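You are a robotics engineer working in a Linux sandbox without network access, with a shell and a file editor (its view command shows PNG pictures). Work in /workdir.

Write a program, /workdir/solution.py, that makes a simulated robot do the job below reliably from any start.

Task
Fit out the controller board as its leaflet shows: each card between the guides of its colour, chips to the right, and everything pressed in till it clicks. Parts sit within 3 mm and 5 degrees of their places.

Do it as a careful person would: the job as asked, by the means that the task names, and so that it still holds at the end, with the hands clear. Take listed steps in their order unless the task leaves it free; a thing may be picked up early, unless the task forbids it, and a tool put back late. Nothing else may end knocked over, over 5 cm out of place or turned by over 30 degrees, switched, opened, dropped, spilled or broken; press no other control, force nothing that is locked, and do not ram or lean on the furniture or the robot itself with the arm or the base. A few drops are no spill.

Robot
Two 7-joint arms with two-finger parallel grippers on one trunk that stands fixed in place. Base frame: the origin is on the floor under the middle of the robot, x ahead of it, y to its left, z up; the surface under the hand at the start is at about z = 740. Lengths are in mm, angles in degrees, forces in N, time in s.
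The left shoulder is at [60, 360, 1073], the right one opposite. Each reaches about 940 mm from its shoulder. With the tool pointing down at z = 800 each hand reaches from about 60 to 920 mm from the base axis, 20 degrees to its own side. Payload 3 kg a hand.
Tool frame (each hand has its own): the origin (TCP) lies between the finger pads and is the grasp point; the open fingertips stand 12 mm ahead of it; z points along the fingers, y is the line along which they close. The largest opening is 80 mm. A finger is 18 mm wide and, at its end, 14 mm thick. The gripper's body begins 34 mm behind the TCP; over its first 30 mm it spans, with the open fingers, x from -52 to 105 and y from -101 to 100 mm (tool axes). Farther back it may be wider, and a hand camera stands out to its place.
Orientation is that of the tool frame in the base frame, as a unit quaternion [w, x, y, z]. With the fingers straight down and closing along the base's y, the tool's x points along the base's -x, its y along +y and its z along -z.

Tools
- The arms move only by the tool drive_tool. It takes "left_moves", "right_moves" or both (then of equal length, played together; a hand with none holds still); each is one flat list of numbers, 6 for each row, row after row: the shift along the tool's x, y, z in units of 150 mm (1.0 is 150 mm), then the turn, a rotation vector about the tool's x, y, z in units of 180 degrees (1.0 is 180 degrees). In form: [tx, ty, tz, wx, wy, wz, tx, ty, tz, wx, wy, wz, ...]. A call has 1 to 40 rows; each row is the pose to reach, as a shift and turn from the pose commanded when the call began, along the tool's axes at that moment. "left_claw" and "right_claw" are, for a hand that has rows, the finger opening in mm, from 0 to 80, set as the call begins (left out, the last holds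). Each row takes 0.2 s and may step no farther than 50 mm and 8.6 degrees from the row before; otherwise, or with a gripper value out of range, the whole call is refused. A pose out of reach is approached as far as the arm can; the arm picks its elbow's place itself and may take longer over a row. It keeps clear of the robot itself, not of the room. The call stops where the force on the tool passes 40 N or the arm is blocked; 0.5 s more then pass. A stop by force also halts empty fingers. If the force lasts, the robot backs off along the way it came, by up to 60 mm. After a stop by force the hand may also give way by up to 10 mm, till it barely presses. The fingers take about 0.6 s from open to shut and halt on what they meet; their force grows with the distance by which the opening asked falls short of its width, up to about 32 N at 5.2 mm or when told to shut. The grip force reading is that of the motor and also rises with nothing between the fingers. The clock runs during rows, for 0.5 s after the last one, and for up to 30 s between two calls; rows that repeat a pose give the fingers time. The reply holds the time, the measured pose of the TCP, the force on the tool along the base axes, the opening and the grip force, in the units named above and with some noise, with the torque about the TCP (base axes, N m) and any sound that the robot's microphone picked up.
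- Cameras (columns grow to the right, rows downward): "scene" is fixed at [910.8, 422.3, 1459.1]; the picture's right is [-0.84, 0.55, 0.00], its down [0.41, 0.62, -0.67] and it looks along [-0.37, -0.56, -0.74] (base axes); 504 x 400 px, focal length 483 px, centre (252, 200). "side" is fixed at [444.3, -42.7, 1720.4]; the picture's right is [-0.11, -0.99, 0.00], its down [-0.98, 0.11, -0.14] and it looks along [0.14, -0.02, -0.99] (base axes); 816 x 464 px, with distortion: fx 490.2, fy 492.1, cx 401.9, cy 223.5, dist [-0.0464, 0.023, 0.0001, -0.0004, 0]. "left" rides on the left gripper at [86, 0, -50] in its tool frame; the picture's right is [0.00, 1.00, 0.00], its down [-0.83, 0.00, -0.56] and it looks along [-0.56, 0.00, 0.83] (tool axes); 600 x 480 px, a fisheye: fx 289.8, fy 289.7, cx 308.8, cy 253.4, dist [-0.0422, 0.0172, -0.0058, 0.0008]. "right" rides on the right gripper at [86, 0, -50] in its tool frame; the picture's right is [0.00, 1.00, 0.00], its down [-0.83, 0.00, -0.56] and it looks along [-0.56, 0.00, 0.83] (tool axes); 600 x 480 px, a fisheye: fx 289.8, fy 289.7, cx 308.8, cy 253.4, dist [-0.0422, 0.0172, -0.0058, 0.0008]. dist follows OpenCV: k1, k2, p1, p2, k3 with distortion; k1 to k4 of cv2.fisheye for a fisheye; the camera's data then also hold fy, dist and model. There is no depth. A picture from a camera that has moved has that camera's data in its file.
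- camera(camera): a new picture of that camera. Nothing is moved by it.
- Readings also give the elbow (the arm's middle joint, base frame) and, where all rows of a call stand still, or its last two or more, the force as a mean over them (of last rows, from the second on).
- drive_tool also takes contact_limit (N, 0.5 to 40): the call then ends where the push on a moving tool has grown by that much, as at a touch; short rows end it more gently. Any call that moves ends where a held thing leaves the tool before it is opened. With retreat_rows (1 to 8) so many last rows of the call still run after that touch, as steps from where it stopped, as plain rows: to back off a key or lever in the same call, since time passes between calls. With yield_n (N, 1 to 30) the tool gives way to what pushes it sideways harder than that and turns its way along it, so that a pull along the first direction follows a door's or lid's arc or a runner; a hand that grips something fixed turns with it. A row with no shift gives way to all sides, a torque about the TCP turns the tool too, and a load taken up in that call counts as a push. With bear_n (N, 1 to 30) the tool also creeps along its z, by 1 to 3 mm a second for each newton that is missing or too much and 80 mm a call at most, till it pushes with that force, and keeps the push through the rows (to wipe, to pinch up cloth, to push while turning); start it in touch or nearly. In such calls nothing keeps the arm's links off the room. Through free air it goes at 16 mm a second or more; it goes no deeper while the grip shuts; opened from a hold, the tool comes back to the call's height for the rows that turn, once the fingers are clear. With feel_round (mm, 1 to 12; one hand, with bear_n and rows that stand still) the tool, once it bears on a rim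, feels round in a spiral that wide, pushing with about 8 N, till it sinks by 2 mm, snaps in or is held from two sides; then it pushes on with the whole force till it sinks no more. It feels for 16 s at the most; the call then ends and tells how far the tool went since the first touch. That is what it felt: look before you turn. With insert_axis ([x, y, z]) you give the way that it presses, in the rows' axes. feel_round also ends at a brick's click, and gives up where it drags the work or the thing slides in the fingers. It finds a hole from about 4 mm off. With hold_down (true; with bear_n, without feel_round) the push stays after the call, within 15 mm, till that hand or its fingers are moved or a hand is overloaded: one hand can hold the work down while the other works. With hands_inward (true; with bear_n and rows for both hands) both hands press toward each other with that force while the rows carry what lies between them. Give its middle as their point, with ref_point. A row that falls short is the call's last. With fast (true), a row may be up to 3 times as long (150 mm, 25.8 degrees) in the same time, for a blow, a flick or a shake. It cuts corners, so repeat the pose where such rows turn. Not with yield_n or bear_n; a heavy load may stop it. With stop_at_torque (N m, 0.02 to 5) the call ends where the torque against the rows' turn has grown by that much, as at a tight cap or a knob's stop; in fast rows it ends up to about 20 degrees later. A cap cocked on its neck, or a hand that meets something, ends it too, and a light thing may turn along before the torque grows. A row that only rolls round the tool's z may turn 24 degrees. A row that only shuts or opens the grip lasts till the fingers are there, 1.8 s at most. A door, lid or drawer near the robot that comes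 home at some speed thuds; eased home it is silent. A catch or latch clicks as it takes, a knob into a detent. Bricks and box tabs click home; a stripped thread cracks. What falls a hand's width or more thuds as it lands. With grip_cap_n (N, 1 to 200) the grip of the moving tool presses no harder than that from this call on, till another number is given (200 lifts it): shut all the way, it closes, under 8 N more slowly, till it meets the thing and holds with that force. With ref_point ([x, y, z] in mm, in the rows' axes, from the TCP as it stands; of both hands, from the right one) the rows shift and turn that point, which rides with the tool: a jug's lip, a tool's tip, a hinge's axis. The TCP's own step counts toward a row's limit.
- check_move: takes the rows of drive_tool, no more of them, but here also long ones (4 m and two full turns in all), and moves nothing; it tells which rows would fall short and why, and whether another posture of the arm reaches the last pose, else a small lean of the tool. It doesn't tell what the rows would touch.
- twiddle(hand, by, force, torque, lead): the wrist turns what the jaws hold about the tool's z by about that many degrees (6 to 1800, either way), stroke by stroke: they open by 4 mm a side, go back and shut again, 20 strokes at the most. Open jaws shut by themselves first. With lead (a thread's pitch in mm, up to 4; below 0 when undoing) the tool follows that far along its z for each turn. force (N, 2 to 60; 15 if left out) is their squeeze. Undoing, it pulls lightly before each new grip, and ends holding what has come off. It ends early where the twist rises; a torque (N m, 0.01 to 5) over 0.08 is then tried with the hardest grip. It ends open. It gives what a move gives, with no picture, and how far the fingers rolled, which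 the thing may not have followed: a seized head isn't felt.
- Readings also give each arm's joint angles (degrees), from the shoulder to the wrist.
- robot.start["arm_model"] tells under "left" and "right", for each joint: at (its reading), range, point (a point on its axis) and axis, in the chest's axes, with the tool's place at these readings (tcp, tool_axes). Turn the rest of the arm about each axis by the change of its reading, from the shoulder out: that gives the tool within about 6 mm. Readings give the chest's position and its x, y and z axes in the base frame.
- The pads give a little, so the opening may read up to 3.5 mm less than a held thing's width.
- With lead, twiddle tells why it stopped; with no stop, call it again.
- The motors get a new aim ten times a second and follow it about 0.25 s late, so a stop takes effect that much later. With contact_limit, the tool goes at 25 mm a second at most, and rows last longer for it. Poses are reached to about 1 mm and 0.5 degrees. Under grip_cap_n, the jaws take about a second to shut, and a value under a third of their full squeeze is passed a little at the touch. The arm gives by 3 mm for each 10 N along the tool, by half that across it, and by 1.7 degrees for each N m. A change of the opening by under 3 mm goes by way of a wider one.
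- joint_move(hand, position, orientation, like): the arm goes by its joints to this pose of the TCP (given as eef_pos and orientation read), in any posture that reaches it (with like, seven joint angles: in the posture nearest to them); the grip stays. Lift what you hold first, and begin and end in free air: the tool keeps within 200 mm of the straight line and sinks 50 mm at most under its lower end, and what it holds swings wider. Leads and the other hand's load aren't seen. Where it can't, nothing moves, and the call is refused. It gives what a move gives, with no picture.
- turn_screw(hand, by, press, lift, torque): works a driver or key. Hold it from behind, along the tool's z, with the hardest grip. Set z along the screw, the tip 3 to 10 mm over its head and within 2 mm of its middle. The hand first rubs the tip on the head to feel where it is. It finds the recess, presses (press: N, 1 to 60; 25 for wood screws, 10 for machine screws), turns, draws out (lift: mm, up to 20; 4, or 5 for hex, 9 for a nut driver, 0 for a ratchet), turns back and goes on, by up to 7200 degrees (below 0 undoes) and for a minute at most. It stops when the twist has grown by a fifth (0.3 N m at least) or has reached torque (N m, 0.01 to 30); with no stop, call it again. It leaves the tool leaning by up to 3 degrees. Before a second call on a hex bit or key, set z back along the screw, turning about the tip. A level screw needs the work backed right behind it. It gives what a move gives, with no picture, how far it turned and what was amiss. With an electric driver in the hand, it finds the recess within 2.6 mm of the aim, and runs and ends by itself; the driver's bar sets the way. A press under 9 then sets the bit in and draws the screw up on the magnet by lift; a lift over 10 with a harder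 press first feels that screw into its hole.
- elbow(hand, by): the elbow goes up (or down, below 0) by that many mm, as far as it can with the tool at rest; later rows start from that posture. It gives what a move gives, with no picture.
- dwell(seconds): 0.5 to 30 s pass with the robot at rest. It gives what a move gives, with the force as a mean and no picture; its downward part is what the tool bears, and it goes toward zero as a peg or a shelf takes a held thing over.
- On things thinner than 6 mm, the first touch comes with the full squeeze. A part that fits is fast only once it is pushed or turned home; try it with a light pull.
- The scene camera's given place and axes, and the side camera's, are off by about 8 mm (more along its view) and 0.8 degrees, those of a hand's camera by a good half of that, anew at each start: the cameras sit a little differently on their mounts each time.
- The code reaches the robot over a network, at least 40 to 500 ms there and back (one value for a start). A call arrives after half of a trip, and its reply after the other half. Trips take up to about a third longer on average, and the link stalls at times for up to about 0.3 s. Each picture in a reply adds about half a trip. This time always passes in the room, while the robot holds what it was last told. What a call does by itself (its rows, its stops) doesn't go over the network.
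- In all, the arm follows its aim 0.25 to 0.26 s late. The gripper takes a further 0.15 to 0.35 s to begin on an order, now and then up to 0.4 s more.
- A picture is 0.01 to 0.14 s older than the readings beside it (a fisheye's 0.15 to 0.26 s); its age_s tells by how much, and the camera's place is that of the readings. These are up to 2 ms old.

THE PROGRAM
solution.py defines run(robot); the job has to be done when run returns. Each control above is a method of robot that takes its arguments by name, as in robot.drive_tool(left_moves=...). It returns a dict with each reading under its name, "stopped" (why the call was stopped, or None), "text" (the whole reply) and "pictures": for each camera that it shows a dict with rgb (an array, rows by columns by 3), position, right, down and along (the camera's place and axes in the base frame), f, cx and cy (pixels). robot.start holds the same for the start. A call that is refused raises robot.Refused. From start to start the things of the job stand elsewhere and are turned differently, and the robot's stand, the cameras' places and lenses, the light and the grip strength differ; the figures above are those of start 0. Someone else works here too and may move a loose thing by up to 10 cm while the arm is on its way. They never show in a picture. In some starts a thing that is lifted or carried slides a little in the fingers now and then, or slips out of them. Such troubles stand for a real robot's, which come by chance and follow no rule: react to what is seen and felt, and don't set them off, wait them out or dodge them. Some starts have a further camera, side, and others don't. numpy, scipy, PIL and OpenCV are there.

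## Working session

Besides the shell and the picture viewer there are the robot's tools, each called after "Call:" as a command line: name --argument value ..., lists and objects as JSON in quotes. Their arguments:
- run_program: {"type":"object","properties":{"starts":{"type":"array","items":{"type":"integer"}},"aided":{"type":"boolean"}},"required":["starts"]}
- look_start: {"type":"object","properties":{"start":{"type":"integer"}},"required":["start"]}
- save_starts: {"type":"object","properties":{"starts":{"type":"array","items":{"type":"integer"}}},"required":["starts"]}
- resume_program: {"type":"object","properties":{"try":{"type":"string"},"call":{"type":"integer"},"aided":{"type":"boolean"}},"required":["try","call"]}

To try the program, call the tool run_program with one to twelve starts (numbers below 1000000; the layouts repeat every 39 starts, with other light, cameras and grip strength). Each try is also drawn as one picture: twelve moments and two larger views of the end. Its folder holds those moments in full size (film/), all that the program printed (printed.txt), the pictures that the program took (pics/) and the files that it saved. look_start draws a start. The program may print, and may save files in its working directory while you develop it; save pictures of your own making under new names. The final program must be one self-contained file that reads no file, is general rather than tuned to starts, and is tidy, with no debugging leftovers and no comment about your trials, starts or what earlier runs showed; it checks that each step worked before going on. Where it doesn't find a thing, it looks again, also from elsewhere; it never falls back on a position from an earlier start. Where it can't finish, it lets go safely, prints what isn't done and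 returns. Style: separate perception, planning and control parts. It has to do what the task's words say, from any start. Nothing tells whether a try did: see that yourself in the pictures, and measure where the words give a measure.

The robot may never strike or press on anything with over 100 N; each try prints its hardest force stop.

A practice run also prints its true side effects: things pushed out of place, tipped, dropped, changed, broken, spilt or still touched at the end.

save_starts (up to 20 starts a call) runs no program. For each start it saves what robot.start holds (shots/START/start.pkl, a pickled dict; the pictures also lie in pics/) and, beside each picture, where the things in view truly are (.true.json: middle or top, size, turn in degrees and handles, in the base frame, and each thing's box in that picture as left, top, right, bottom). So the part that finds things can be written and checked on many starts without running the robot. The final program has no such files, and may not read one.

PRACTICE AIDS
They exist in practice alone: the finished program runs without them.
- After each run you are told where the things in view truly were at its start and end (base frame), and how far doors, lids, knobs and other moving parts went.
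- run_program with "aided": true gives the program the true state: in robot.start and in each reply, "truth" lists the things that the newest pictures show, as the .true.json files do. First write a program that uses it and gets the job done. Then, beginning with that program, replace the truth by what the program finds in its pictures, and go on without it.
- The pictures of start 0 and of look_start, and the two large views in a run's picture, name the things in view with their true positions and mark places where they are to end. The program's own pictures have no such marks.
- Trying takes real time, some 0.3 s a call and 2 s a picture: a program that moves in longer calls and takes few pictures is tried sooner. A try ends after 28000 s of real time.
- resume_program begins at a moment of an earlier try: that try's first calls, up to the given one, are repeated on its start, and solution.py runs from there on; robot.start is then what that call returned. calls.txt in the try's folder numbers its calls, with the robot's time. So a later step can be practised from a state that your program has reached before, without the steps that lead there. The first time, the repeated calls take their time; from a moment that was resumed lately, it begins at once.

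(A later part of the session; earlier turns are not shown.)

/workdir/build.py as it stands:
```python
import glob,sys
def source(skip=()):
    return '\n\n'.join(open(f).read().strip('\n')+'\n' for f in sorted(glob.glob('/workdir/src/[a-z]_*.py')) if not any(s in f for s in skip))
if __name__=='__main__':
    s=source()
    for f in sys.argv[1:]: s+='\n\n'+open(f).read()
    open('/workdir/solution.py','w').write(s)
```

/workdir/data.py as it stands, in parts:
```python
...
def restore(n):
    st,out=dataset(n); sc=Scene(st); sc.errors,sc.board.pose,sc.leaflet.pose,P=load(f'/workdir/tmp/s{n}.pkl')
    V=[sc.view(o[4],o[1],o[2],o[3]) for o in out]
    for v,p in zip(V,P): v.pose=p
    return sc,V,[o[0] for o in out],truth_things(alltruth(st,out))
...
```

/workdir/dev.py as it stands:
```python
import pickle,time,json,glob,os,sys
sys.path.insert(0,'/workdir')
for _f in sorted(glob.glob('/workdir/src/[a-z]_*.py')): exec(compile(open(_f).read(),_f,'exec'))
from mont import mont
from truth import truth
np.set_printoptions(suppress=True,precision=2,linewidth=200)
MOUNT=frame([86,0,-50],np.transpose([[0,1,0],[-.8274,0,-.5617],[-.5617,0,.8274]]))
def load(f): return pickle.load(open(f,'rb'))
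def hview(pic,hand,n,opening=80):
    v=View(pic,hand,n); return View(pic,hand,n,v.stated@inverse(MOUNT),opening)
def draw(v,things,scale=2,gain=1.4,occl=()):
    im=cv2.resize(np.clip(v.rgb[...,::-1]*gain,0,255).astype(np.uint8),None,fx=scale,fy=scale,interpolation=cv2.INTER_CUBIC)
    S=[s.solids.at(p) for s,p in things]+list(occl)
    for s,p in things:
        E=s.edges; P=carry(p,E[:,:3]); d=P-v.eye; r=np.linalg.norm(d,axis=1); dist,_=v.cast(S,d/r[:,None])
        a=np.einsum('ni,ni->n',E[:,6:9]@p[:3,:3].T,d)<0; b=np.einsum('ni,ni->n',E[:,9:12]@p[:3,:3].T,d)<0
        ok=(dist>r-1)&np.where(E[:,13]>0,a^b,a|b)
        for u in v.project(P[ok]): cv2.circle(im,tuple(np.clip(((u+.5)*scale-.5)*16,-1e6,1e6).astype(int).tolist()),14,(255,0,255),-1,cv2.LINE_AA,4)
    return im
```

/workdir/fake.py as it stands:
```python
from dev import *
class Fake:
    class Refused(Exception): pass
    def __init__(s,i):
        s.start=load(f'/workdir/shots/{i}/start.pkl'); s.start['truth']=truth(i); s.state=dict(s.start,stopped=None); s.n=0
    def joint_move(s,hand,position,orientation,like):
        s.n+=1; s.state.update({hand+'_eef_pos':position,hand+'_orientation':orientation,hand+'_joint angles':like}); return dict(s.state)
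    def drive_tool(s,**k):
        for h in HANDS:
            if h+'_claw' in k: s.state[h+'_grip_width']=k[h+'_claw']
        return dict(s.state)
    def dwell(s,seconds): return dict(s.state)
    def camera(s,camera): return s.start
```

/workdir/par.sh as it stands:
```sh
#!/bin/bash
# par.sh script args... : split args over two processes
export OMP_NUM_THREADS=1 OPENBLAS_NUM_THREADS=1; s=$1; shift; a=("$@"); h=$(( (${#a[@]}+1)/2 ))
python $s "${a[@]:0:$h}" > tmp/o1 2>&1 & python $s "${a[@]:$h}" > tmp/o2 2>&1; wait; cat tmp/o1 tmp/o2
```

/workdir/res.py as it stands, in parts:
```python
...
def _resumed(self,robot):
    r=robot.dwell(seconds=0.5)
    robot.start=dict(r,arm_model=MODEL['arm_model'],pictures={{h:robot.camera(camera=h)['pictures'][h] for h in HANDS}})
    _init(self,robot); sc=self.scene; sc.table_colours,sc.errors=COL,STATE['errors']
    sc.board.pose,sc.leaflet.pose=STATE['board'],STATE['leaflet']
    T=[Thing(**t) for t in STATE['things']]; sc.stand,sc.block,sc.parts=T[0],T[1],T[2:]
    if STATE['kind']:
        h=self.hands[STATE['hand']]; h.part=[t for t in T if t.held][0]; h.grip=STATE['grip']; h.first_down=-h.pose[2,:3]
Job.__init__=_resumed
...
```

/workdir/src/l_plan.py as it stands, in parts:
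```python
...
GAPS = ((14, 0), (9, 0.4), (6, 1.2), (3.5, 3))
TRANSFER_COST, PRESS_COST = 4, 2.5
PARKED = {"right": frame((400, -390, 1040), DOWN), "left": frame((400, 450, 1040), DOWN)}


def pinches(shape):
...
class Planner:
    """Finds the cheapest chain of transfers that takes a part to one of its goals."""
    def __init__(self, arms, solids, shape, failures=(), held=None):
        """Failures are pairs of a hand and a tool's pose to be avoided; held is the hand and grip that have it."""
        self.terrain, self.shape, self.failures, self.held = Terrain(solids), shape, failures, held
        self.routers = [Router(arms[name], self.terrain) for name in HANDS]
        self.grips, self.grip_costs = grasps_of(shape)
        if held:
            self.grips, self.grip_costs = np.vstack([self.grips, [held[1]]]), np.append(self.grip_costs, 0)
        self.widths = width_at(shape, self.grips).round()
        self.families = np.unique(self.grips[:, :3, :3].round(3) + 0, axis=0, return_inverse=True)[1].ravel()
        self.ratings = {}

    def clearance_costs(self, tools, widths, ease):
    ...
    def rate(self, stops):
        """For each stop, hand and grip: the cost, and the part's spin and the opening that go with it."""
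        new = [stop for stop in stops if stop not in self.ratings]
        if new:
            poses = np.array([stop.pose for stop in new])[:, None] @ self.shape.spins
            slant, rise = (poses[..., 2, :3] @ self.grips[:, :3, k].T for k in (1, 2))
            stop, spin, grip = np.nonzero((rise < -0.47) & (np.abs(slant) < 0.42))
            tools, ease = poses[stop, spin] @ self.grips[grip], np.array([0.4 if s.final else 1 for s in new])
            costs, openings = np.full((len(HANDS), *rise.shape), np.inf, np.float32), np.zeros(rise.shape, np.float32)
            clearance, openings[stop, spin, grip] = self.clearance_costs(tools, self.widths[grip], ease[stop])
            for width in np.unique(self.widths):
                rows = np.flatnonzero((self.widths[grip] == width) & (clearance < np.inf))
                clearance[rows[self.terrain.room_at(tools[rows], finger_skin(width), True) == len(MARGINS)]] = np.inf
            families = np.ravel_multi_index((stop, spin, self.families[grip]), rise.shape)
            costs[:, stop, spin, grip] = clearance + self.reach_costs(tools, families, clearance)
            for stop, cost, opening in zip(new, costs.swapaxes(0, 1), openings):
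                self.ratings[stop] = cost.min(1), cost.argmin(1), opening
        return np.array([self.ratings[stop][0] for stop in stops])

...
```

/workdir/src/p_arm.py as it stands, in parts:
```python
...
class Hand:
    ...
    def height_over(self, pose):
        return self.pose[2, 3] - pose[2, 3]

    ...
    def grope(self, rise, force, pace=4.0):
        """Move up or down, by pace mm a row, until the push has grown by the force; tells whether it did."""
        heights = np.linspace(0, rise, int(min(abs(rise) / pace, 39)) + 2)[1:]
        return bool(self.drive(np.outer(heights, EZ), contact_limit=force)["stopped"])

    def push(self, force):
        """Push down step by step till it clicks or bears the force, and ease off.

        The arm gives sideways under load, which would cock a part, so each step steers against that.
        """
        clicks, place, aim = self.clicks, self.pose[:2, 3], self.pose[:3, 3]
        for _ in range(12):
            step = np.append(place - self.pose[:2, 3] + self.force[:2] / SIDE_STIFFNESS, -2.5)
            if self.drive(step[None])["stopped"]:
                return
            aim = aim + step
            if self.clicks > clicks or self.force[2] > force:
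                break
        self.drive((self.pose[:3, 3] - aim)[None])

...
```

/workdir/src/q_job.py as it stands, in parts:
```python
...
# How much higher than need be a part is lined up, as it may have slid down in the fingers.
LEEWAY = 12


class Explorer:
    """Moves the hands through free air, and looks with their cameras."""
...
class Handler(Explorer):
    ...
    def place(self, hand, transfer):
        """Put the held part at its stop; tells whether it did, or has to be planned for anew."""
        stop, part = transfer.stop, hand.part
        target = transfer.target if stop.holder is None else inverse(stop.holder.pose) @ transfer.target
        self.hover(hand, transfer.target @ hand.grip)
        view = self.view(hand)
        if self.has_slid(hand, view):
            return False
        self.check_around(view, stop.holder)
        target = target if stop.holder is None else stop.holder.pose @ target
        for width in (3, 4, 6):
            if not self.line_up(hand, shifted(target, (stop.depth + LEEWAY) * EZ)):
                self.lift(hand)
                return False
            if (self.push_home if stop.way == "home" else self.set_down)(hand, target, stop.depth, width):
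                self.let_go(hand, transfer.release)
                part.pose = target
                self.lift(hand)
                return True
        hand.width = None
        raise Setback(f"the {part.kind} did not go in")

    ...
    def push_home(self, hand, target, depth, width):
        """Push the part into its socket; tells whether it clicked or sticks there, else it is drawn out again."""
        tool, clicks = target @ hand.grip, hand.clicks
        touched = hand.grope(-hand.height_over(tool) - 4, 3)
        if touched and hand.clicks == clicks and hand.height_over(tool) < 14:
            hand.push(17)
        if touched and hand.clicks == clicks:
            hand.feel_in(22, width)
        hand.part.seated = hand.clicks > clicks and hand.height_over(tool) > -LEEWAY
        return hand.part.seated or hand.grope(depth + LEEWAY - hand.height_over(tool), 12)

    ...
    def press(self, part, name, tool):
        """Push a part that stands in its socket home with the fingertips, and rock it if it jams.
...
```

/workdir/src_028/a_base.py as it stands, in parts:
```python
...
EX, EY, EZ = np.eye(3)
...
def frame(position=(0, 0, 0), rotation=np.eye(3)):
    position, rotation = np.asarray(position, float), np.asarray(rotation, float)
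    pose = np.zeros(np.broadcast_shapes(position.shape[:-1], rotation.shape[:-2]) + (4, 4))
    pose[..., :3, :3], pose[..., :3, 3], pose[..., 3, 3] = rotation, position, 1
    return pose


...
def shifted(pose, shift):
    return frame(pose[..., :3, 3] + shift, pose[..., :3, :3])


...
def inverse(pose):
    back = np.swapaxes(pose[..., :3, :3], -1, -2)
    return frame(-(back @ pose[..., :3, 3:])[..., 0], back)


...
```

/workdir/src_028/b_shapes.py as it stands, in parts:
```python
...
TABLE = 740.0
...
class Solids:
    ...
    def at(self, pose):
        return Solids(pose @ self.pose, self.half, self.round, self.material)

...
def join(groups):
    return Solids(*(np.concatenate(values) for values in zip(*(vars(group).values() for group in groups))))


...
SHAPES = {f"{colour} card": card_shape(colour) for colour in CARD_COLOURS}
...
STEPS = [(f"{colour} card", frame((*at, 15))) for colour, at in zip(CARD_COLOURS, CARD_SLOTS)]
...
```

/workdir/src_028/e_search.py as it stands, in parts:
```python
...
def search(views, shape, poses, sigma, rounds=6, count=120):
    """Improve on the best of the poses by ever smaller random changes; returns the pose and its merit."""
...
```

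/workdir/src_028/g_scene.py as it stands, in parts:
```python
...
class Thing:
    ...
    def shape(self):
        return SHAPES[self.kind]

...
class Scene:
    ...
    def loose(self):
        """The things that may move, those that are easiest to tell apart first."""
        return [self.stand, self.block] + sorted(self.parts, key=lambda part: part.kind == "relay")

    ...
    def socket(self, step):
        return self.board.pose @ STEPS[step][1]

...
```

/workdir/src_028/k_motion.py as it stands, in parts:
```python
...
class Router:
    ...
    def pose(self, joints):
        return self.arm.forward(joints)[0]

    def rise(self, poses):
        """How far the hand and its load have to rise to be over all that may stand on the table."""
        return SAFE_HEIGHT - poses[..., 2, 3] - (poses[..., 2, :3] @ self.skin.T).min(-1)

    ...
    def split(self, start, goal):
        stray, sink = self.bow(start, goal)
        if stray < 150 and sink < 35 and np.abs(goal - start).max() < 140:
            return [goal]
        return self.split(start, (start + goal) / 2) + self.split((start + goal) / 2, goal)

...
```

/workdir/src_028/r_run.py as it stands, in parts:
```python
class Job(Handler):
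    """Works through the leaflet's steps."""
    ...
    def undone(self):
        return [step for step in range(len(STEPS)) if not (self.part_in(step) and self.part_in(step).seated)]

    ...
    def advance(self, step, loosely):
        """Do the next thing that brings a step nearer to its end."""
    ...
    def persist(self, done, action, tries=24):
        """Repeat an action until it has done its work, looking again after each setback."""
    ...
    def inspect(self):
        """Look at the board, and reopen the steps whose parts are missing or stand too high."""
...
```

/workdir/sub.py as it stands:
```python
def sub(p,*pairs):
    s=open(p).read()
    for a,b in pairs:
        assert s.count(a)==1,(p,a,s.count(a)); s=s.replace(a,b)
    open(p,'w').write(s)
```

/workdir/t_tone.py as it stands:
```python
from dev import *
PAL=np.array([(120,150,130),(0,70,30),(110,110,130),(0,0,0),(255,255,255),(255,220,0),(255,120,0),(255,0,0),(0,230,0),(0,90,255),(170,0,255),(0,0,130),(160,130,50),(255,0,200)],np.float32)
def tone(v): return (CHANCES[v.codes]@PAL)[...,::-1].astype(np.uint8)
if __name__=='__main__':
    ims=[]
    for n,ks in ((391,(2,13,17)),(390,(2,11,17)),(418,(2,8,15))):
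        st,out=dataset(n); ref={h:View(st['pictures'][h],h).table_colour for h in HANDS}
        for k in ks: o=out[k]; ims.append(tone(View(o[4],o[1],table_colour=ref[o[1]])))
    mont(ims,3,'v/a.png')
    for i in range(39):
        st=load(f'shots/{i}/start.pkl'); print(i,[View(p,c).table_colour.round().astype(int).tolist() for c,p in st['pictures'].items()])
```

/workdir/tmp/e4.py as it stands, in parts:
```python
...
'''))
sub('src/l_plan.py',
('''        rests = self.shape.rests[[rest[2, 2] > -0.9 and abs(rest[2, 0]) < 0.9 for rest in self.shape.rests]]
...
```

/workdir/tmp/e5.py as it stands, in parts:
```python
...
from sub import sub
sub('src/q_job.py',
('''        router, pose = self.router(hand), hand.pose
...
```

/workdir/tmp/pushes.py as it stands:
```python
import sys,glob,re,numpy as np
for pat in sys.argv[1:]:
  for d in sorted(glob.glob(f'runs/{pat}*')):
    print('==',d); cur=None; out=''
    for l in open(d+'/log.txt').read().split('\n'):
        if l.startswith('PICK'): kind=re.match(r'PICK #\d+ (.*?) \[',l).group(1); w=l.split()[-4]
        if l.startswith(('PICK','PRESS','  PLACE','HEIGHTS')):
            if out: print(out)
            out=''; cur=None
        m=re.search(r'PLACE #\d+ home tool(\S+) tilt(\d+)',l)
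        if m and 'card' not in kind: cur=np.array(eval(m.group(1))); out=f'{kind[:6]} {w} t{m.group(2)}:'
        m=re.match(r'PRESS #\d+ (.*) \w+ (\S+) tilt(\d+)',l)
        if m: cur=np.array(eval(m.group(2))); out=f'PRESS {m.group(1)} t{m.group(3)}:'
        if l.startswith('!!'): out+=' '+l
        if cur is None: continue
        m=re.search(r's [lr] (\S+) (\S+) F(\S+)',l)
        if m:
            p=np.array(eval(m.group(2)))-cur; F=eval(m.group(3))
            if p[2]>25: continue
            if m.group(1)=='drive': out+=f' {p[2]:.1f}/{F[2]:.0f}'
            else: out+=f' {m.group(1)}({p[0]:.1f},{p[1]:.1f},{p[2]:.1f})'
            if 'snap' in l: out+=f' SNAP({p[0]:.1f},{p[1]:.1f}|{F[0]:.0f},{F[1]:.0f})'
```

```bash
cd /workdir; cp -r src src_035; ./par.sh t_plan.py $(cat N13) > tmp/plan_old.txt; python - <<'EOF'
from sub import sub
sub('src/l_plan.py',
("""TRANSFER_COST, PRESS_COST = 4, 2.5
""","""TRANSFER_COST, PRESS_COST = 4, 2.5
# A part held off its axis may turn in the fingers and click in askew; it is better let go first and then pressed.
LOPSIDED_COST = 5
"""),
("""        self.ratings = {}
""","""        self.lopsided = (np.hypot(*self.grips[:, :2, 3].T) > 3) & (shape.turns == 2)
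        self.ratings = {}
"""),
("""            families = np.ravel_multi_index((stop, spin, self.families[grip]), rise.shape)
""","""            clearance += LOPSIDED_COST * self.lopsided[grip] * np.array([s.way == "home" for s in new])[stop]
            families = np.ravel_multi_index((stop, spin, self.families[grip]), rise.shape)
"""))
EOF
./par.sh t_plan.py $(cat N13) > tmp/plan_new.txt; for f in old new; do echo == $f; cut -d'|' -f6- tmp/plan_$f.txt | sed 's/ \[[0-9]*s\]//g; s/ z-\?[0-9]*//g; s/[^|]*memory[^|]*|[^|]*|//' | cut -c1-420; done
```

```text
== old
432 [721.  -9.] [] 11.6
 relay: r28+14/10>home10+14 c4.7 | relay: r44+14/20>table20+14 c15.1 r28+14/45>home45+14 c7.5 | fuse: r29+14/30>slot60+14 c19.6 r9+14/50>home50+9 c8.8 | fuse: r30+14/15>table15+14 c27.7 r29+14/30>slot60+14 c18.8 l9+14/40>home40+14 c8.6 | orange: r21+14/5>home5+14 c4.8 | green: r14+14/15>home15+9 c5.4
433 [719. -10.] [] 7.3
 relay: r28+14/0>home0+14 c6.5 | relay: r28+14/5>home5+14 c6.9 | fuse: r29+14/30>slot60+14 c20.4 l9+14/35>home35+9 c9.1 | fuse: r29+14/30>slot60+14 c19.3 l9+14/35>home35+9 c8.6 | orange: r14+14/5>home5+9 c5.0 | green: ROUGH r14+14/15>home15+9 c5.4
434 [720. -60.] [] 7.2
 relay: r28+14/10>home10+14 c4.7 | relay: l21+14/5>table5+14 c9.0 r28+14/5>home5+14 c4.6 | fuse: r29+14/30>slot60+14 c19.5 r9+14/45>home45+9 c9.0 | fuse: r29+14/14>table15+14 c26.0 r29+14/30>slot60+14 c18.7 r9+14/40>home40+14 c8.7 | orange: l21+14/10>home10+14 c4.9 | green: r14+14/5>home5+9 c5.4
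436 [720. -10.] [] 7.5
 relay: r28+14/10>home10+14 c5.0 | relay: r28+14/5>home5+14 c4.8 | fuse: r29+14/30>slot60+14 c20.5 r9+14/50>home50+9 c8.8 | fuse: r30+4/10>table10+14 c36.2 r29+14/30>slot60+14 c18.8 l9+14/40>home40+9 c8.6 | orange: r21+14/5>home5+14 c4.8 | green: r14+14/15>home15+9 c5.4
437 [769. -60.] [] 7.1
 relay: r28+14/20>home20+14 c5.1 | relay: r28+14/10>home10+14 c4.7 | fuse: r29+14/17>loosely5+4 c15.3 pressr15 | fuse: r29+14/0>table0+14 c24.1 r29+14/30>slot60+14 c18.8 r9+14/45>home45+14 c8.8 | orange: r21+14/5>home5+14 c4.8 | green: r14+14/15>home15+9 c5.4
440 [720.  -9.] [] 7.5
 relay: r28+14/5>home5+14 c5.1 | relay: l28+14/30>home30+14 c9.8 | fuse: r29+14/0>table0+14 c24.7 r29+14/30>slot60+14 c19.2 r9+14/50>home50+9 c9.1 | fuse: r30+9/7>table0+14 c29.9 r29+14/30>slot60+14 c18.8 l9+14/40>home40+14 c8.6 | orange: r14+14/0>home0+9 c4.9 | green: r14+14/15>home15+9 c5.4
441 [720. -10.] [] 11.7
 relay: r28+14/0>home0+14 c5.4 | relay: r28+14/10>home10+14 c5.6 | fuse: l29+14/8>table15+14 c30.6 r29+14/50>slot40+14 c22.7 l9+14/40>home40+9 c9.2 | fuse: r29+14/9>table10+14 c30.5 r29+14/50>slot40+14 c22.2 l9+14/40>home40+14 c8.6 | orange: r14+14/0>home0+9 c4.9 | green: r14+14/15>home15+9 c5.4
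444 [770. -59.] [] 6.9
 relay: r28+14/10>home10+14 c5.7 | relay: r44+9/5>table5+14 c19.3 r28+14/45>home45+14 c9.1 | fuse: r29+14/0>table0+14 c24.7 r29+14/30>slot60+14 c19.1 r9+14/50>home50+9 c9.2 | fuse: l29+14/0>table0+14 c24.7 r29+14/30>slot60+14 c19.0 r9+14/45>home45+9 c9.0 | orange: r21+14/5>home5+14 c4.8 | green: r14+14/15>home15+9 c5.4
450 [ 720. -110.] [] 7.4
 relay: r28+14/5>home5+14 c5.2 | relay: r28+14/5>home5+14 c4.9 | fuse: l29+14/14>table5+14 c29.2 r29+14/50>slot40+14 c21.5 r9+14/40>home40+9 c8.8 | fuse: l30+14/5>table5+14 c28.7 r29+14/50>slot40+14 c21.2 r9+14/40>home40+14 c8.5 | orange: r14+14/5>home5+9 c5.0 | green: r14+14/30>home30+9 c10.2
451 [820.  -9.] [5, 6] 7.0
 green: l13+14/25>home25+6 c7.4 | blue: r13+14/30>home30+6 c7.2 | relay: pressr24 | relay: pressr24 | fuse: r29+14/30>slot60+14 c23.9 l9+14/50>home50+9 c8.4 | fuse: ROUGH r29+14/30>slot60+14 c22.4 l9+14/50>home50+9 c9.4 | orange: ROUGH r21+14/5>home5+14 c4.8 | green: r14+14/15>home15+9 c5.6
455 [721.  -9.] [] 7.5
 relay: r28+14/10>home10+14 c4.9 | relay: r28+14/5>home5+14 c5.4 | fuse: r29+14/0>table0+14 c28.2 r29+14/50>slot40+14 c22.3 r9+14/50>home50+9 c8.8 | fuse: r30+14/4>table5+14 c30.2 r29+14/50>slot40+14 c21.9 r9+14/40>home40+14 c9.0 | orange: l21+14/5>home5+14 c4.8 | green: r14+14/15>home15+9 c5.4
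456 [819. -10.] [5, 6] 6.9
 green: l13+14/24>home25+6 c7.4 | blue: r13+14/25>home25+6 c7.3 | relay: pressr24 | relay: pressr24 | fuse: r29+14/0>table0+14 c27.5 r29+14/50>slot40+14 c21.4 l9+14/40>home40+9 c8.7 | fuse: r29+14/0>table0+14 c29.1 r29+14/50>slot40+14 c22.4 l9+14/50>home50+9 c9.6 | orange: r14+14/10>home10+9 c5.2 | green: r14+14/15>home15+9 c5.4
== new
432 [721.  -9.] [] 12.0
 relay: r28+14/10>home10+14 c4.7 | relay: r44+14/20>table20+14 c17.2 r28+14/40>loosely50+14 c9.7 pressr0 | fuse: r29+14/30>slot60+14 c21.0 r9+14/50>home50+9 c10.2 | fuse: r30+14/15>table15+14 c29.1 r29+14/30>slot60+14 c20.2 l9+14/35>loosely35+14 c10.0 pressr0 | orange: r21+14/5>home5+14 c4.8 | green: r14+14/15>home15+9 c5.4
433 [719. -10.] [] 6.6
 relay: r28+14/0>home0+14 c6.5 | relay: r28+14/5>home5+14 c6.9 | fuse: r29+14/30>slot60+14 c21.5 r9+14/50>home50+9 c10.2 | fuse: r29+14/30>slot60+14 c20.7 l9+14/30>loosely30+14 c10.0 pressr0 | orange: r21+14/10>home10+14 c5.0 | green: ROUGH r14+14/15>home15+9 c5.4
434 [720. -60.] [] 6.8
 relay: r28+14/10>home10+14 c4.7 | relay: l21+14/5>table5+14 c9.0 r28+14/5>home5+14 c4.6 | fuse: r29+14/30>slot60+14 c21.1 r9+14/45>loosely45+9 c10.6 pressr15 | fuse: r29+14/14>table15+14 c27.5 r29+14/30>slot60+14 c20.2 r9+14/40>loosely40+14 c10.2 pressr0 | orange: l21+14/10>home10+14 c4.9 | green: r14+14/5>home5+9 c5.4
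436 [720. -10.] [] 6.9
 relay: r28+14/10>home10+14 c5.0 | relay: r28+14/5>home5+14 c4.8 | fuse: r29+14/30>slot60+14 c21.8 r9+14/50>home50+9 c10.2 | fuse: r30+4/10>table10+14 c37.5 r29+14/30>slot60+14 c20.1 l9+14/30>loosely30+14 c9.9 pressr0 | orange: r21+14/5>home5+14 c4.8 | green: r14+14/15>home15+9 c5.4
437 [769. -60.] [] 7.1
 relay: r28+14/20>home20+14 c5.1 | relay: r28+14/10>home10+14 c4.7 | fuse: r29+14/17>loosely5+4 c15.3 pressr15 | fuse: r29+14/0>table0+14 c25.6 r29+14/30>slot60+14 c20.3 r9+14/45>home45+9 c10.3 | orange: r21+14/5>home5+14 c4.8 | green: r14+14/15>home15+9 c5.4
440 [720.  -9.] [] 7.1
 relay: r28+14/5>home5+14 c5.1 | relay: l28+14/30>home30+14 c9.8 | fuse: r29+14/0>table0+14 c25.8 r29+14/30>slot60+14 c20.4 r9+14/50>home50+9 c10.2 | fuse: r30+9/7>table0+14 c31.3 r29+14/30>slot60+14 c20.1 l9+14/35>loosely35+14 c10.0 pressr0 | orange: r14+14/0>home0+9 c4.9 | green: r14+14/15>home15+9 c5.4
441 [720. -10.] [] 12.0
 relay: r28+14/0>home0+14 c5.4 | relay: r28+14/10>home10+14 c5.6 | fuse: l29+14/8>table15+14 c31.7 r29+14/50>slot40+14 c23.7 r9+14/50>home50+9 c10.2 | fuse: r29+14/9>table10+14 c30.8 r29+14/50>loosely40+4 c22.5 pressr0 | orange: r14+14/0>home0+9 c4.9 | green: r14+14/15>home15+9 c5.4
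444 [770. -59.] [] 6.6
 relay: r28+14/10>home10+14 c5.7 | relay: r44+9/5>table5+14 c21.1 r28+14/45>loosely45+14 c10.8 pressr0 | fuse: r29+14/0>table0+14 c25.7 r29+14/30>slot60+14 c20.2 r9+14/50>home50+9 c10.3 | fuse: r29+14/0>table0+14 c26.0 r29+14/30>slot60+14 c20.3 r9+14/50>home50+14 c10.3 | orange: r21+14/5>home5+14 c4.8 | green: r14+14/15>home15+9 c5.4
450 [ 720. -110.] [] 6.8
 relay: r28+14/5>home5+14 c5.2 | relay: r28+14/5>home5+14 c4.9 | fuse: l29+14/14>table5+14 c30.9 r29+14/50>slot40+14 c23.2 r9+14/40>loosely40+9 c10.5 pressr15 | fuse: l30+14/5>table5+14 c30.0 r29+14/50>loosely40+4 c22.5 pressr0 | orange: r14+14/5>home5+9 c5.0 | green: r14+14/30>loosely30+9 c12.3 pressr0
451 [820.  -9.] [5, 6] 6.6
 green: l13+14/25>home25+6 c7.4 | blue: r13+14/30>home30+6 c7.2 | relay: pressr24 | relay: pressr24 | fuse: r29+14/30>slot60+14 c24.8 l9+14/55>home55+9 c9.3 | fuse: ROUGH r29+14/50>loosely40+4 c23.1 pressr14 | orange: ROUGH r21+14/5>home5+14 c4.8 | green: r14+14/15>home15+9 c5.6
455 [721.  -9.] [] 7.2
 relay: r28+14/10>home10+14 c4.9 | relay: r28+14/5>home5+14 c5.4 | fuse: r29+14/0>table0+14 c29.1 r29+14/50>slot40+14 c23.1 r9+14/50>home50+9 c10.2 | fuse: r30+14/4>table5+14 c30.8 r29+14/50>loosely40+4 c22.5 pressr0 | orange: l21+14/5>home5+14 c4.8 | green: r14+14/15>home15+9 c5.4
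456 [819. -10.] [5, 6] 6.9
 green: l13+14/24>home25+6 c7.4 | blue: r13+14/25>home25+6 c7.3 | relay: pressr24 | relay: pressr24 | fuse: r29+14/0>table0+14 c28.4 r29+14/50>slot40+14 c22.3 l9+14/55>home55+9 c9.6 | fuse: r29+14/0>table0+14 c29.2 r29+14/50>loosely40+4 c22.5 pressr14 | orange: r14+14/10>home10+9 c5.2 | green: r14+14/15>home15+9 c5.4
```

```bash
cd /workdir; cp src_035/l_plan.py src/l_plan.py; python tmp/pushes.py 029 030 035 > tmp/pu.txt; python - <<'EOF'
import re
n=0
for l in open('/workdir/tmp/pu.txt'):
    if l.startswith('=='): run=l.strip()[8:]; continue
    m=re.search(r'grope3\([^,]*,[^,]*,([-\d.]+)\)(.*?)(SNAP|feel|$)',l)
    if not m or l.startswith('PRESS'): continue
    n+=1
    first=float(m.group(1)); S=[tuple(map(float,s.split('/'))) for s in m.group(2).split() if '/' in s]
    trig=any(f>=6 and 6.5<h<first-2 for h,f in S)
    end=re.search(r'SNAP\S* ([-\d.]+)/',l)
    if trig or (end and float(end.group(1))>1.9) or first>10.5: print('TRIG' if trig else '    ',run,l.strip()[:150])
print(n)
EOF
```

```text
TRIG 029_start528 relay w28 t5: grope3(-0.4,0.4,10.1) 9.2/2 7.9/4 7.1/6 5.8/9 5.0/12 3.9/14 0.8/13 SNAP(-0.4,0.2|3,-0) 0.7/-1
TRIG 030_start604 relay w28 t10: grope3(-0.2,1.0,12.2) 11.7/3 9.9/5 8.9/6 7.9/9 7.6/11 6.7/13 3.5/11 SNAP(-0.2,1.0|0,-1) 3.3/-1 4.3/-0
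TRIG 030_start606 relay w28 t5: grope3(0.4,-0.1,11.2) 11.0/3 10.9/9 7.8/7 7.3/10 6.3/14 3.4/12 2.2/14 SNAP(-0.1,-0.4|-3,0) 2.2/2 2.1/1
TRIG 030_start606 green  w14 t35: grope3(0.0,0.8,10.0) 10.0/4 9.1/8 7.4/8 6.6/11 3.5/12 SNAP(-0.2,1.3|-3,3) 3.5/-2 3.5/0
TRIG 030_start615 fuse w9 t45: grope3(0.7,-0.3,11.6) 11.3/2 9.3/5 8.0/6 6.9/10 5.8/10 3.1/11 SNAP(0.9,-0.4|0,0) 3.2/0 3.7/0
TRIG 030_start615 green  w14 t15: grope3(-0.1,0.3,11.8) 10.7/3 8.9/4 8.0/8 7.3/10 6.6/12 3.0/10 SNAP(-0.2,0.0|2,2) 3.0/-1 2.7/0
TRIG 035_start625 relay w28 t5: grope3(0.2,-0.1,12.2) 12.2/4 12.2/7 9.8/7 8.6/10 8.1/13 7.5/15 3.8/12 SNAP(-0.2,0.0|-1,0) 3.8/-1 4.8/0
TRIG 035_start625 relay w28 t5: grope3(0.2,0.3,12.7) 12.7/3 12.7/8 9.8/6 9.3/8 8.6/12 7.7/14 3.9/12 SNAP(-0.1,0.0|-1,-0) 3.9/1 3.9/1
TRIG 035_start627 green  w14 t15: grope3(0.3,0.5,11.4) 9.2/3 8.7/4 7.0/7 6.2/11 5.5/13 1.8/10 SNAP(0.0,0.5|-0,-0) 1.8/1 2.0/0
     035_start631 relay w28 t5: grope3(0.0,0.1,14.7) feel22/3(0.3,0.7,5.6) SNAP(0.3,0.7|-1,-1) 4.6/1
     035_start631 fuse w9 t35: grope3(0.1,0.4,11.0) 12.2/3 10.9/4 9.6/7 9.1/9 6.1/8 4.5/10 SNAP(-0.3,0.2|-4,3) 4.5/-3 4.5/-0
TRIG 035_start631 orange w21 t5: grope3(0.0,-0.6,11.2) 9.9/2 9.3/4 8.4/7 7.6/10 6.3/13 3.2/10 SNAP(-0.1,-0.3|-0,4) 3.0/-0 2.6/-0
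TRIG 035_start636 fuse w9 t40: grope3(0.0,-0.4,13.2) 12.7/4 10.5/4 9.0/7 8.4/10 6.1/9 4.5/12 SNAP(0.2,-0.2|0,2) 4.5/-0 4.5/0
     035_start636 orange w14 t0: grope3(-0.8,-1.1,10.8) 10.6/1 9.8/5 7.7/5 6.3/9 5.7/12 2.9/11 SNAP(-0.9,-0.3|-2,3) 2.8/-1 4.1/0
200
```

```bash
cd /workdir; python - <<'EOF'
from sub import sub
sub('src/p_arm.py',
('''    def push(self, force):
        """Push down step by step till it clicks or bears the force, and ease off.

        The arm gives sideways under load, which would cock a part, so each step steers against that.
        """
''','''    def push(self, force, enough=lambda: False):
        """Push down step by step till it clicks, bears the force or is told enough, and ease off.

        The arm gives sideways under load, which would cock a part, so each step steers against that.
        """
'''),
("if self.clicks > clicks or self.force[2] > force:","if self.clicks > clicks or self.force[2] > force or enough():"))
sub('src/q_job.py',
('''LEEWAY = 12
''','''LEEWAY = 12
# How high over its seat a small part stands while it rests on the catches of its socket.
ON_CATCHES = 5.8
'''),
('''                part.pose = target
''','''                part.pose = shifted(target, ON_CATCHES * EZ) if stop.way == "home" and not part.seated else target
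'''),
('''        """Push the part into its socket; tells whether it clicked or sticks there, else it is drawn out again."""
        tool, clicks = target @ hand.grip, hand.clicks
        touched = hand.grope(-hand.height_over(tool) - 4, 3)
        if touched and hand.clicks == clicks and hand.height_over(tool) < 14:
            hand.push(17)
''','''        """Push the part into its socket; tells whether it clicked or stays there, else it is drawn out again.

        A small part that meets the catches too soon has slid in the fingers. If they hold it at a slant,
        it may have turned too and would click in askew, so it is left standing, to be pressed home.
        """
        tool, clicks = target @ hand.grip, hand.clicks
        touched = hand.grope(-hand.height_over(tool) - 4, 3)
        first, slanted = hand.height_over(tool), depth < 20 and tool[2, 2] > -0.92

        def too_soon():
            return slanted and hand.clicks == clicks and ON_CATCHES + 0.8 < hand.height_over(tool) < first - 1.5

        if touched and hand.clicks == clicks and first < 18:
            hand.push(17, lambda: hand.force[2] > 6.5 and too_soon())
            if too_soon():
                return True
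'''))
EOF
cat tmp/x1.py; python res.py 035_start636 48 tmp/x1.py; grep -n "v48" runs/035_start636/log.txt
```

```text
def _work(self):
    for step in self.undone()[:1]:
        self.persist(lambda: step not in self.undone(), lambda: self.advance(step, loosely=False), tries=7)
Job.work=_work
Job.withdraw=lambda s:None
call 378 378 589.5 s camera
196:    v48 track fuse [-0.5,0.7,-0.] [0.,-0.,0.1] g0.87
```

```bash
cd /workdir; sed -i "s/h.first_down=-h.pose\[2,:3\]/h.first_down=-h.pose[2,:3]; h.width=width_at(h.part.shape,h.grip)/" res.py; python res.py 035_start636 49 tmp/x1.py
```

```text
call 388 388 602.1 s camera
```

Call:
resume_program --try "035_start636" --call 388 --aided true

```text
start 636: the program ran to its end; ended at 640 s after 32 calls; force stops 0; side effects: none; picture: runs/036_start636/film.png
truly, at the start (base frame, mm): white circuit card middle [528.0, 132.0, 787.0], turned -97.0 degrees; red circuit card middle [519.0, 59.0, 787.0], turned -97.0 degrees; yellow circuit card middle [536.0, 202.0, 787.0], turned -97.0 degrees; green circuit card middle [523.0, 95.0, 787.0], turned -97.0 degrees; blue circuit card middle [532.0, 166.0, 787.0], turned -97.0 degrees; relay middle [460.0, 10.0, 762.0], turned -103.0 degrees; blade fuse middle [688.0, -190.0, 749.0], turned 90.0 degrees; relay middle [446.0, -225.0, 762.0], turned -59.0 degrees; blade fuse middle [636.0, -22.0, 750.0], turned 8.0 degrees; green loop plug middle [718.0, -308.0, 759.0], turned 9.0 degrees; orange loop plug middle [595.0, -230.0, 759.0], turned -129.0 degrees; capacitor middle [764.0, -372.0, 763.0], turned 68.0 degrees; memory cell middle [571.0, -270.0, 757.0], turned 94.0 degrees; card stand middle [528.0, 134.0, 753.0], turned -97.0 degrees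; parts block middle [575.0, -119.0, 747.0], turned -90.0 degrees; controller leaflet middle [932.0, -26.0, 873.0], turned -93.0 degrees
truly, at the end (base frame, mm): white circuit card middle [738.0, 134.0, 797.0], turned -90.0 degrees; red circuit card middle [738.0, 97.0, 797.0], turned -90.0 degrees; yellow circuit card middle [738.0, 61.0, 797.0], turned -90.0 degrees; green circuit card middle [738.0, 25.0, 797.0], turned -90.0 degrees; blue circuit card middle [738.0, -11.0, 797.0], turned -90.0 degrees; relay middle [763.0, -105.0, 777.0], turned 90.0 degrees; blade fuse middle [714.0, -58.0, 770.0], turned 90.0 degrees; relay middle [763.0, -58.0, 778.0], turned -90.0 degrees; blade fuse middle [636.0, -22.0, 750.0], turned 8.0 degrees; green loop plug middle [718.0, -308.0, 759.0], turned 9.0 degrees; orange loop plug middle [595.0, -230.0, 759.0], turned -129.0 degrees; capacitor middle [760.0, -153.0, 776.0], turned 160.0 degrees; memory cell middle [695.0, -153.0, 770.0], turned -36.0 degrees; parts block middle [575.0, -119.0, 747.0], turned -90.0 degrees; controller leaflet middle [932.0, -26.0, 873.0], turned -93.0 degrees; card stand middle [528.0, 134.0, 753.0], turned -97.0 degrees
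Not done: fuse, orange plug, green plug.
cpu 3 sim 640 calls 29
```

```bash
cd /workdir; cat runs/036_start636/log.txt | cut -c1-150; cat tmp/endtruth.py | head -20;  python res.py 030_start606 97 tmp/x1.py
```

```text
  PLACE #1 home tool[708.8,-57.6,788.4] tilt40 rel18
    v0 TRUE [-2.8,-0.3,2.8] tilt 4 vs 0
    #6 611s l grope3 [709.3,-58.,801.1] F[1.1,0.3,0.6] w8.0 the force on the tool changed by as much as was as
    #7 612s l drive [709.2,-57.8,801.2] F[0.8,-2.,3.2] w8.0 
    #8 613s l drive [709.4,-57.9,798.6] F[-0.6,0.6,5.2] w8.0 
    #9 614s l drive [709.4,-57.9,797.5] F[-0.7,0.2,6.6] w8.0 
    #10 615s l drive [709.4,-57.8,797.5] F[2.6,-1.8,-0.7] w8.0 
    #11 616s l drive [708.9,-56.8,797.5] F[0.1,0.4,0.6] w18.3 
PRESS #13 fuse right [716.1,-52.2,798.9] tilt15
    #16 624s r drive [400.1,-389.7,1040.1] F[0.3,0.,0.7] w0.1 
    v1 track fuse [0.4,-0.9,-0.] [0.,-0.,-0.4] g0.89
    #21 633s r grope4 [716.6,-51.3,805.1] F[-0.1,0.3,-0.8] w0.1 the force on the tool changed by as much as was as
    #22 634s r drive [716.,-51.4,805.2] F[-1.6,0.4,5.3] w0.1 
    #23 635s r drive [716.,-50.9,804.8] F[-3.6,1.2,6.1] w0.1 
    #24 635s r drive [715.4,-51.,803.7] F[-3.7,1.5,8.9] w0.1 
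    #25 636s r drive [716.1,-49.6,802.3] F[-5.7,1.3,12.4] w0.1 
    #26 637s r drive [714.7,-52.3,799.] F[-3.6,0.5,11.] w0.1 heard: snap 
    #27 638s r drive [714.4,-52.6,799.2] F[0.,0.7,1.3] w0.1 
import pickle,sys,glob,numpy as np
for pat in sys.argv[1:]:
  for d in sorted(glob.glob(f'runs/{pat}*')):
    try: S=pickle.load(open(d+'/snap.pkl','rb'))[1]
    except Exception as e: continue
    T={}
    for s in S[-3:]:
        for t in s['truth'] or []: T[(t['name'],tuple(np.round(np.array(t['centre'])/20)))]=t
    print(d[5:], ' '.join(f"{t['name'].split()[0][:3]}{t['centre'][2]:.1f}/{t['tilt']}" for t in T.values() if t['name'].split()[-1] not in('stand','block','leaflet')))
call 707 707 1064.4 s camera
```

```bash
cd /workdir; cat > tmp/x1t.py <<'EOF'
def _work(self):
    for step in self.undone()[:1]:
        self.persist(lambda: step not in self.undone(), lambda: self.advance(step, loosely=False), tries=7)
    self.inspect()
Job.work=_work
Job.withdraw=lambda s:None
EOF
python res.py 030_start606 97 tmp/x1t.py
```

```text
call 707 707 1064.4 s camera
```

Call:
resume_program --try "030_start606" --call 707 --aided true

```text
start 606: the program ran to its end; ended at 1109 s after 39 calls; force stops 0; side effects: none; picture: runs/037_start606/film.png
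truly, at the start (base frame, mm): white circuit card middle [554.0, 36.0, 787.0], turned -90.0 degrees; red circuit card middle [554.0, -37.0, 787.0], turned -90.0 degrees; yellow circuit card middle [553.0, 107.0, 787.0], turned -90.0 degrees; green circuit card middle [554.0, -1.0, 787.0], turned -90.0 degrees; blue circuit card middle [554.0, 71.0, 787.0], turned -90.0 degrees; relay middle [632.0, -346.0, 762.0], turned 169.0 degrees; blade fuse middle [567.0, -106.0, 744.0], turned -158.0 degrees; relay middle [746.0, -383.0, 762.0], turned -123.0 degrees; blade fuse middle [616.0, -98.0, 745.0], turned 23.0 degrees; green loop plug middle [883.0, -398.0, 759.0], turned 9.0 degrees; orange loop plug middle [534.0, -341.0, 759.0], turned 167.0 degrees; capacitor middle [707.0, -483.0, 763.0], turned -170.0 degrees; memory cell middle [474.0, -150.0, 757.0], turned 115.0 degrees; parts block middle [575.0, -218.0, 747.0], turned -90.0 degrees; card stand middle [554.0, 38.0, 753.0], turned -90.0 degrees; force sensor middle [585.0, 425.0, 752.0], turned -90.0 degrees
truly, at the end (base frame, mm): white circuit card middle [738.0, 35.0, 797.0], turned -90.0 degrees; red circuit card middle [738.0, -3.0, 797.0], turned -90.0 degrees; yellow circuit card middle [738.0, -39.0, 797.0], turned -90.0 degrees; green circuit card middle [738.0, -75.0, 797.0], turned -90.0 degrees; blue circuit card middle [738.0, -111.0, 797.0], turned -90.0 degrees; relay middle [763.0, -204.0, 777.0], turned 90.0 degrees; blade fuse middle [714.0, -205.0, 770.0], turned 90.0 degrees; relay middle [763.0, -158.0, 777.0], turned 90.0 degrees; blade fuse middle [714.0, -158.0, 770.0], turned -90.0 degrees; green loop plug middle [665.0, -149.0, 775.0], turned 90.0 degrees; orange loop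 plug middle [665.0, -207.0, 774.0], turned -90.0 degrees; capacitor middle [760.0, -253.0, 777.0], turned -15.0 degrees; memory cell middle [695.0, -253.0, 770.0], turned -49.0 degrees; card stand middle [554.0, 38.0, 753.0], turned -89.0 degrees; parts block middle [575.0, -218.0, 747.0], turned -90.0 degrees; controller leaflet middle [927.0, -126.0, 873.0], turned -87.0 degrees
All parts have clicked home.
cpu 4 sim 1109 calls 36
```

```bash
cd /workdir; cat runs/037_start606/log.txt | cut -c1-150; python tmp/endtruth.py 037
```

```text
  PLACE #1 home tool[665.3,-153.7,786.] tilt35 rel20
    v0 TRUE [1.6,-0.6,1.4] tilt 5 vs 0
    #6 1073s r grope3 [665.1,-152.5,795.8] F[1.2,2.1,-0.2] w13.5 the force on the tool changed by as much as was as
    #7 1074s r drive [665.2,-152.5,795.7] F[-1.3,0.8,4.3] w13.5 
    #8 1075s r drive [665.2,-152.2,795.] F[-0.3,0.4,7.8] w13.5 
    #9 1076s r drive [665.3,-152.,793.2] F[-1.5,2.3,9.4] w13.5 
    #10 1076s r drive [665.2,-152.,793.2] F[1.,2.5,0.3] w13.5 
    #11 1077s r drive [664.8,-153.2,794.2] F[0.,0.5,0.1] w20.3 
PRESS #13 green plug right [665.3,-149.3,805.] tilt0
    #14 1081s r drive [665.2,-153.1,867.8] F[0.1,-0.8,-0.6] w0.0 
    v1 track green plug [0.2,0.5,-0.] [-0.,0.,-0.1] g0.41
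    #19 1088s r grope4 [665.2,-149.5,810.1] F[-0.7,-1.,0.2] w0.0 the force on the tool changed by as much as was as
    #20 1089s r drive [665.4,-149.6,809.8] F[-1.5,0.3,3.2] w0.0 
    #21 1089s r drive [665.8,-149.5,809.4] F[0.,-1.8,7.2] w0.0 
    #22 1090s r drive [666.2,-150.3,808.5] F[-0.3,-2.3,9.2] w0.0 
    #23 1091s r drive [664.4,-150.6,805.7] F[-0.1,-1.6,10.2] w0.0 heard: snap 
    #24 1092s r drive [664.7,-150.7,806.] F[-0.6,-0.6,1.3] w0.0 
HEIGHTS v2 [-0.2,-0.3,0.2,0.,0.3,0.7,1.2,0.4,0.4,0.1,0.7,0.2,0.]
037_start606 whi797.0/0 red797.0/0 yel797.0/0 gre797.0/0 blu797.0/0 rel777.0/1 bla770.0/0 rel777.0/0 bla770.0/1 gre775.0/1 ora774.0/0 cap777.0/0 mem770.0/0
```

```bash
cd /workdir; cat > tmp/t_press.py <<'EOF'
import sys; sys.path.insert(0,'/workdir')
from data import *
from fake import Fake
n=int(sys.argv[1])
sc,V,tags,TT=restore(n)
R=Fake(n%39); J=Job(R); J.scene=sc
rel=inverse(sc.board.pose)@sc.leaflet.pose
for x,y in [(720,-10),(720,-60),(720,-110),(770,-10),(770,-60),(770,-110),(820,-10),(820,-60),(820,-110)]:
    sc.board.pose=frame((x,y,TABLE)); sc.leaflet.pose=sc.board.pose@rel
    solids=sc.solids(*sc.loose()); out=[]
    for step,(kind,_) in enumerate(STEPS):
        if step>4:
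            p=Planner(J.arms,solids,SHAPES[kind]).press(sc.socket(step))
            out.append(kind[:4]+':'+(p[0][0]+'%d'%np.degrees(np.arccos(min(1,-p[1][2,2]))) if p else 'NONE'))
        solids.append(SHAPES[kind].solids.at(sc.socket(step)))
    print(n,x,y,rel[:2,3].round(),' '.join(out),flush=True)
EOF
python tmp/t_press.py 432 & python tmp/t_press.py 441 > tmp/o2; wait; cat tmp/o2
```

```text
432 720 -10 [123.   4.] rela:r0 rela:r0 memo:r0 capa:r0 fuse:r15 fuse:r0 oran:r0 gree:r0
432 720 -60 [123.   4.] rela:r0 rela:r0 memo:r0 capa:r0 fuse:r15 fuse:r0 oran:r0 gree:r0
432 720 -110 [123.   4.] rela:r0 rela:r0 memo:r0 capa:r0 fuse:r15 fuse:r0 oran:r0 gree:r0
432 770 -10 [123.   4.] rela:r14 rela:r14 memo:r0 capa:r0 fuse:r15 fuse:r0 oran:r0 gree:r0
432 770 -60 [123.   4.] rela:r14 rela:r0 memo:r0 capa:r0 fuse:r15 fuse:r0 oran:r0 gree:r0
432 770 -110 [123.   4.] rela:r0 rela:r0 memo:r0 capa:r0 fuse:r15 fuse:r0 oran:r0 gree:r0
432 820 -10 [123.   4.] rela:r24 rela:r24 memo:r0 capa:r15 fuse:r15 fuse:r14 oran:r0 gree:r0
432 820 -60 [123.   4.] rela:r24 rela:r24 memo:r0 capa:r15 fuse:r15 fuse:r15 oran:r0 gree:r0
432 820 -110 [123.   4.] rela:r24 rela:r14 memo:r0 capa:r14 fuse:r15 fuse:r0 oran:r0 gree:r0
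441 720 -10 [116. -10.] rela:r0 rela:r0 memo:r0 capa:r0 fuse:r15 fuse:r0 oran:r0 gree:r0
441 720 -60 [116. -10.] rela:r0 rela:r0 memo:r0 capa:r0 fuse:r15 fuse:r0 oran:r0 gree:r0
441 720 -110 [116. -10.] rela:r0 rela:r0 memo:r0 capa:r0 fuse:r15 fuse:r0 oran:r0 gree:r0
441 770 -10 [116. -10.] rela:r14 rela:r14 memo:r0 capa:r0 fuse:r15 fuse:r0 oran:r0 gree:r0
441 770 -60 [116. -10.] rela:r14 rela:r0 memo:r0 capa:r0 fuse:r15 fuse:r0 oran:r0 gree:r0
441 770 -110 [116. -10.] rela:r0 rela:r0 memo:r0 capa:r0 fuse:r15 fuse:r0 oran:r0 gree:r0
441 820 -10 [116. -10.] rela:r24 rela:r24 memo:r0 capa:r15 fuse:r15 fuse:r14 oran:r0 gree:r0
441 820 -60 [116. -10.] rela:r24 rela:r24 memo:r0 capa:r15 fuse:r15 fuse:r15 oran:r0 gree:r0
441 820 -110 [116. -10.] rela:r24 rela:r15 memo:r0 capa:r14 fuse:r15 fuse:r0 oran:r0 gree:r0
```

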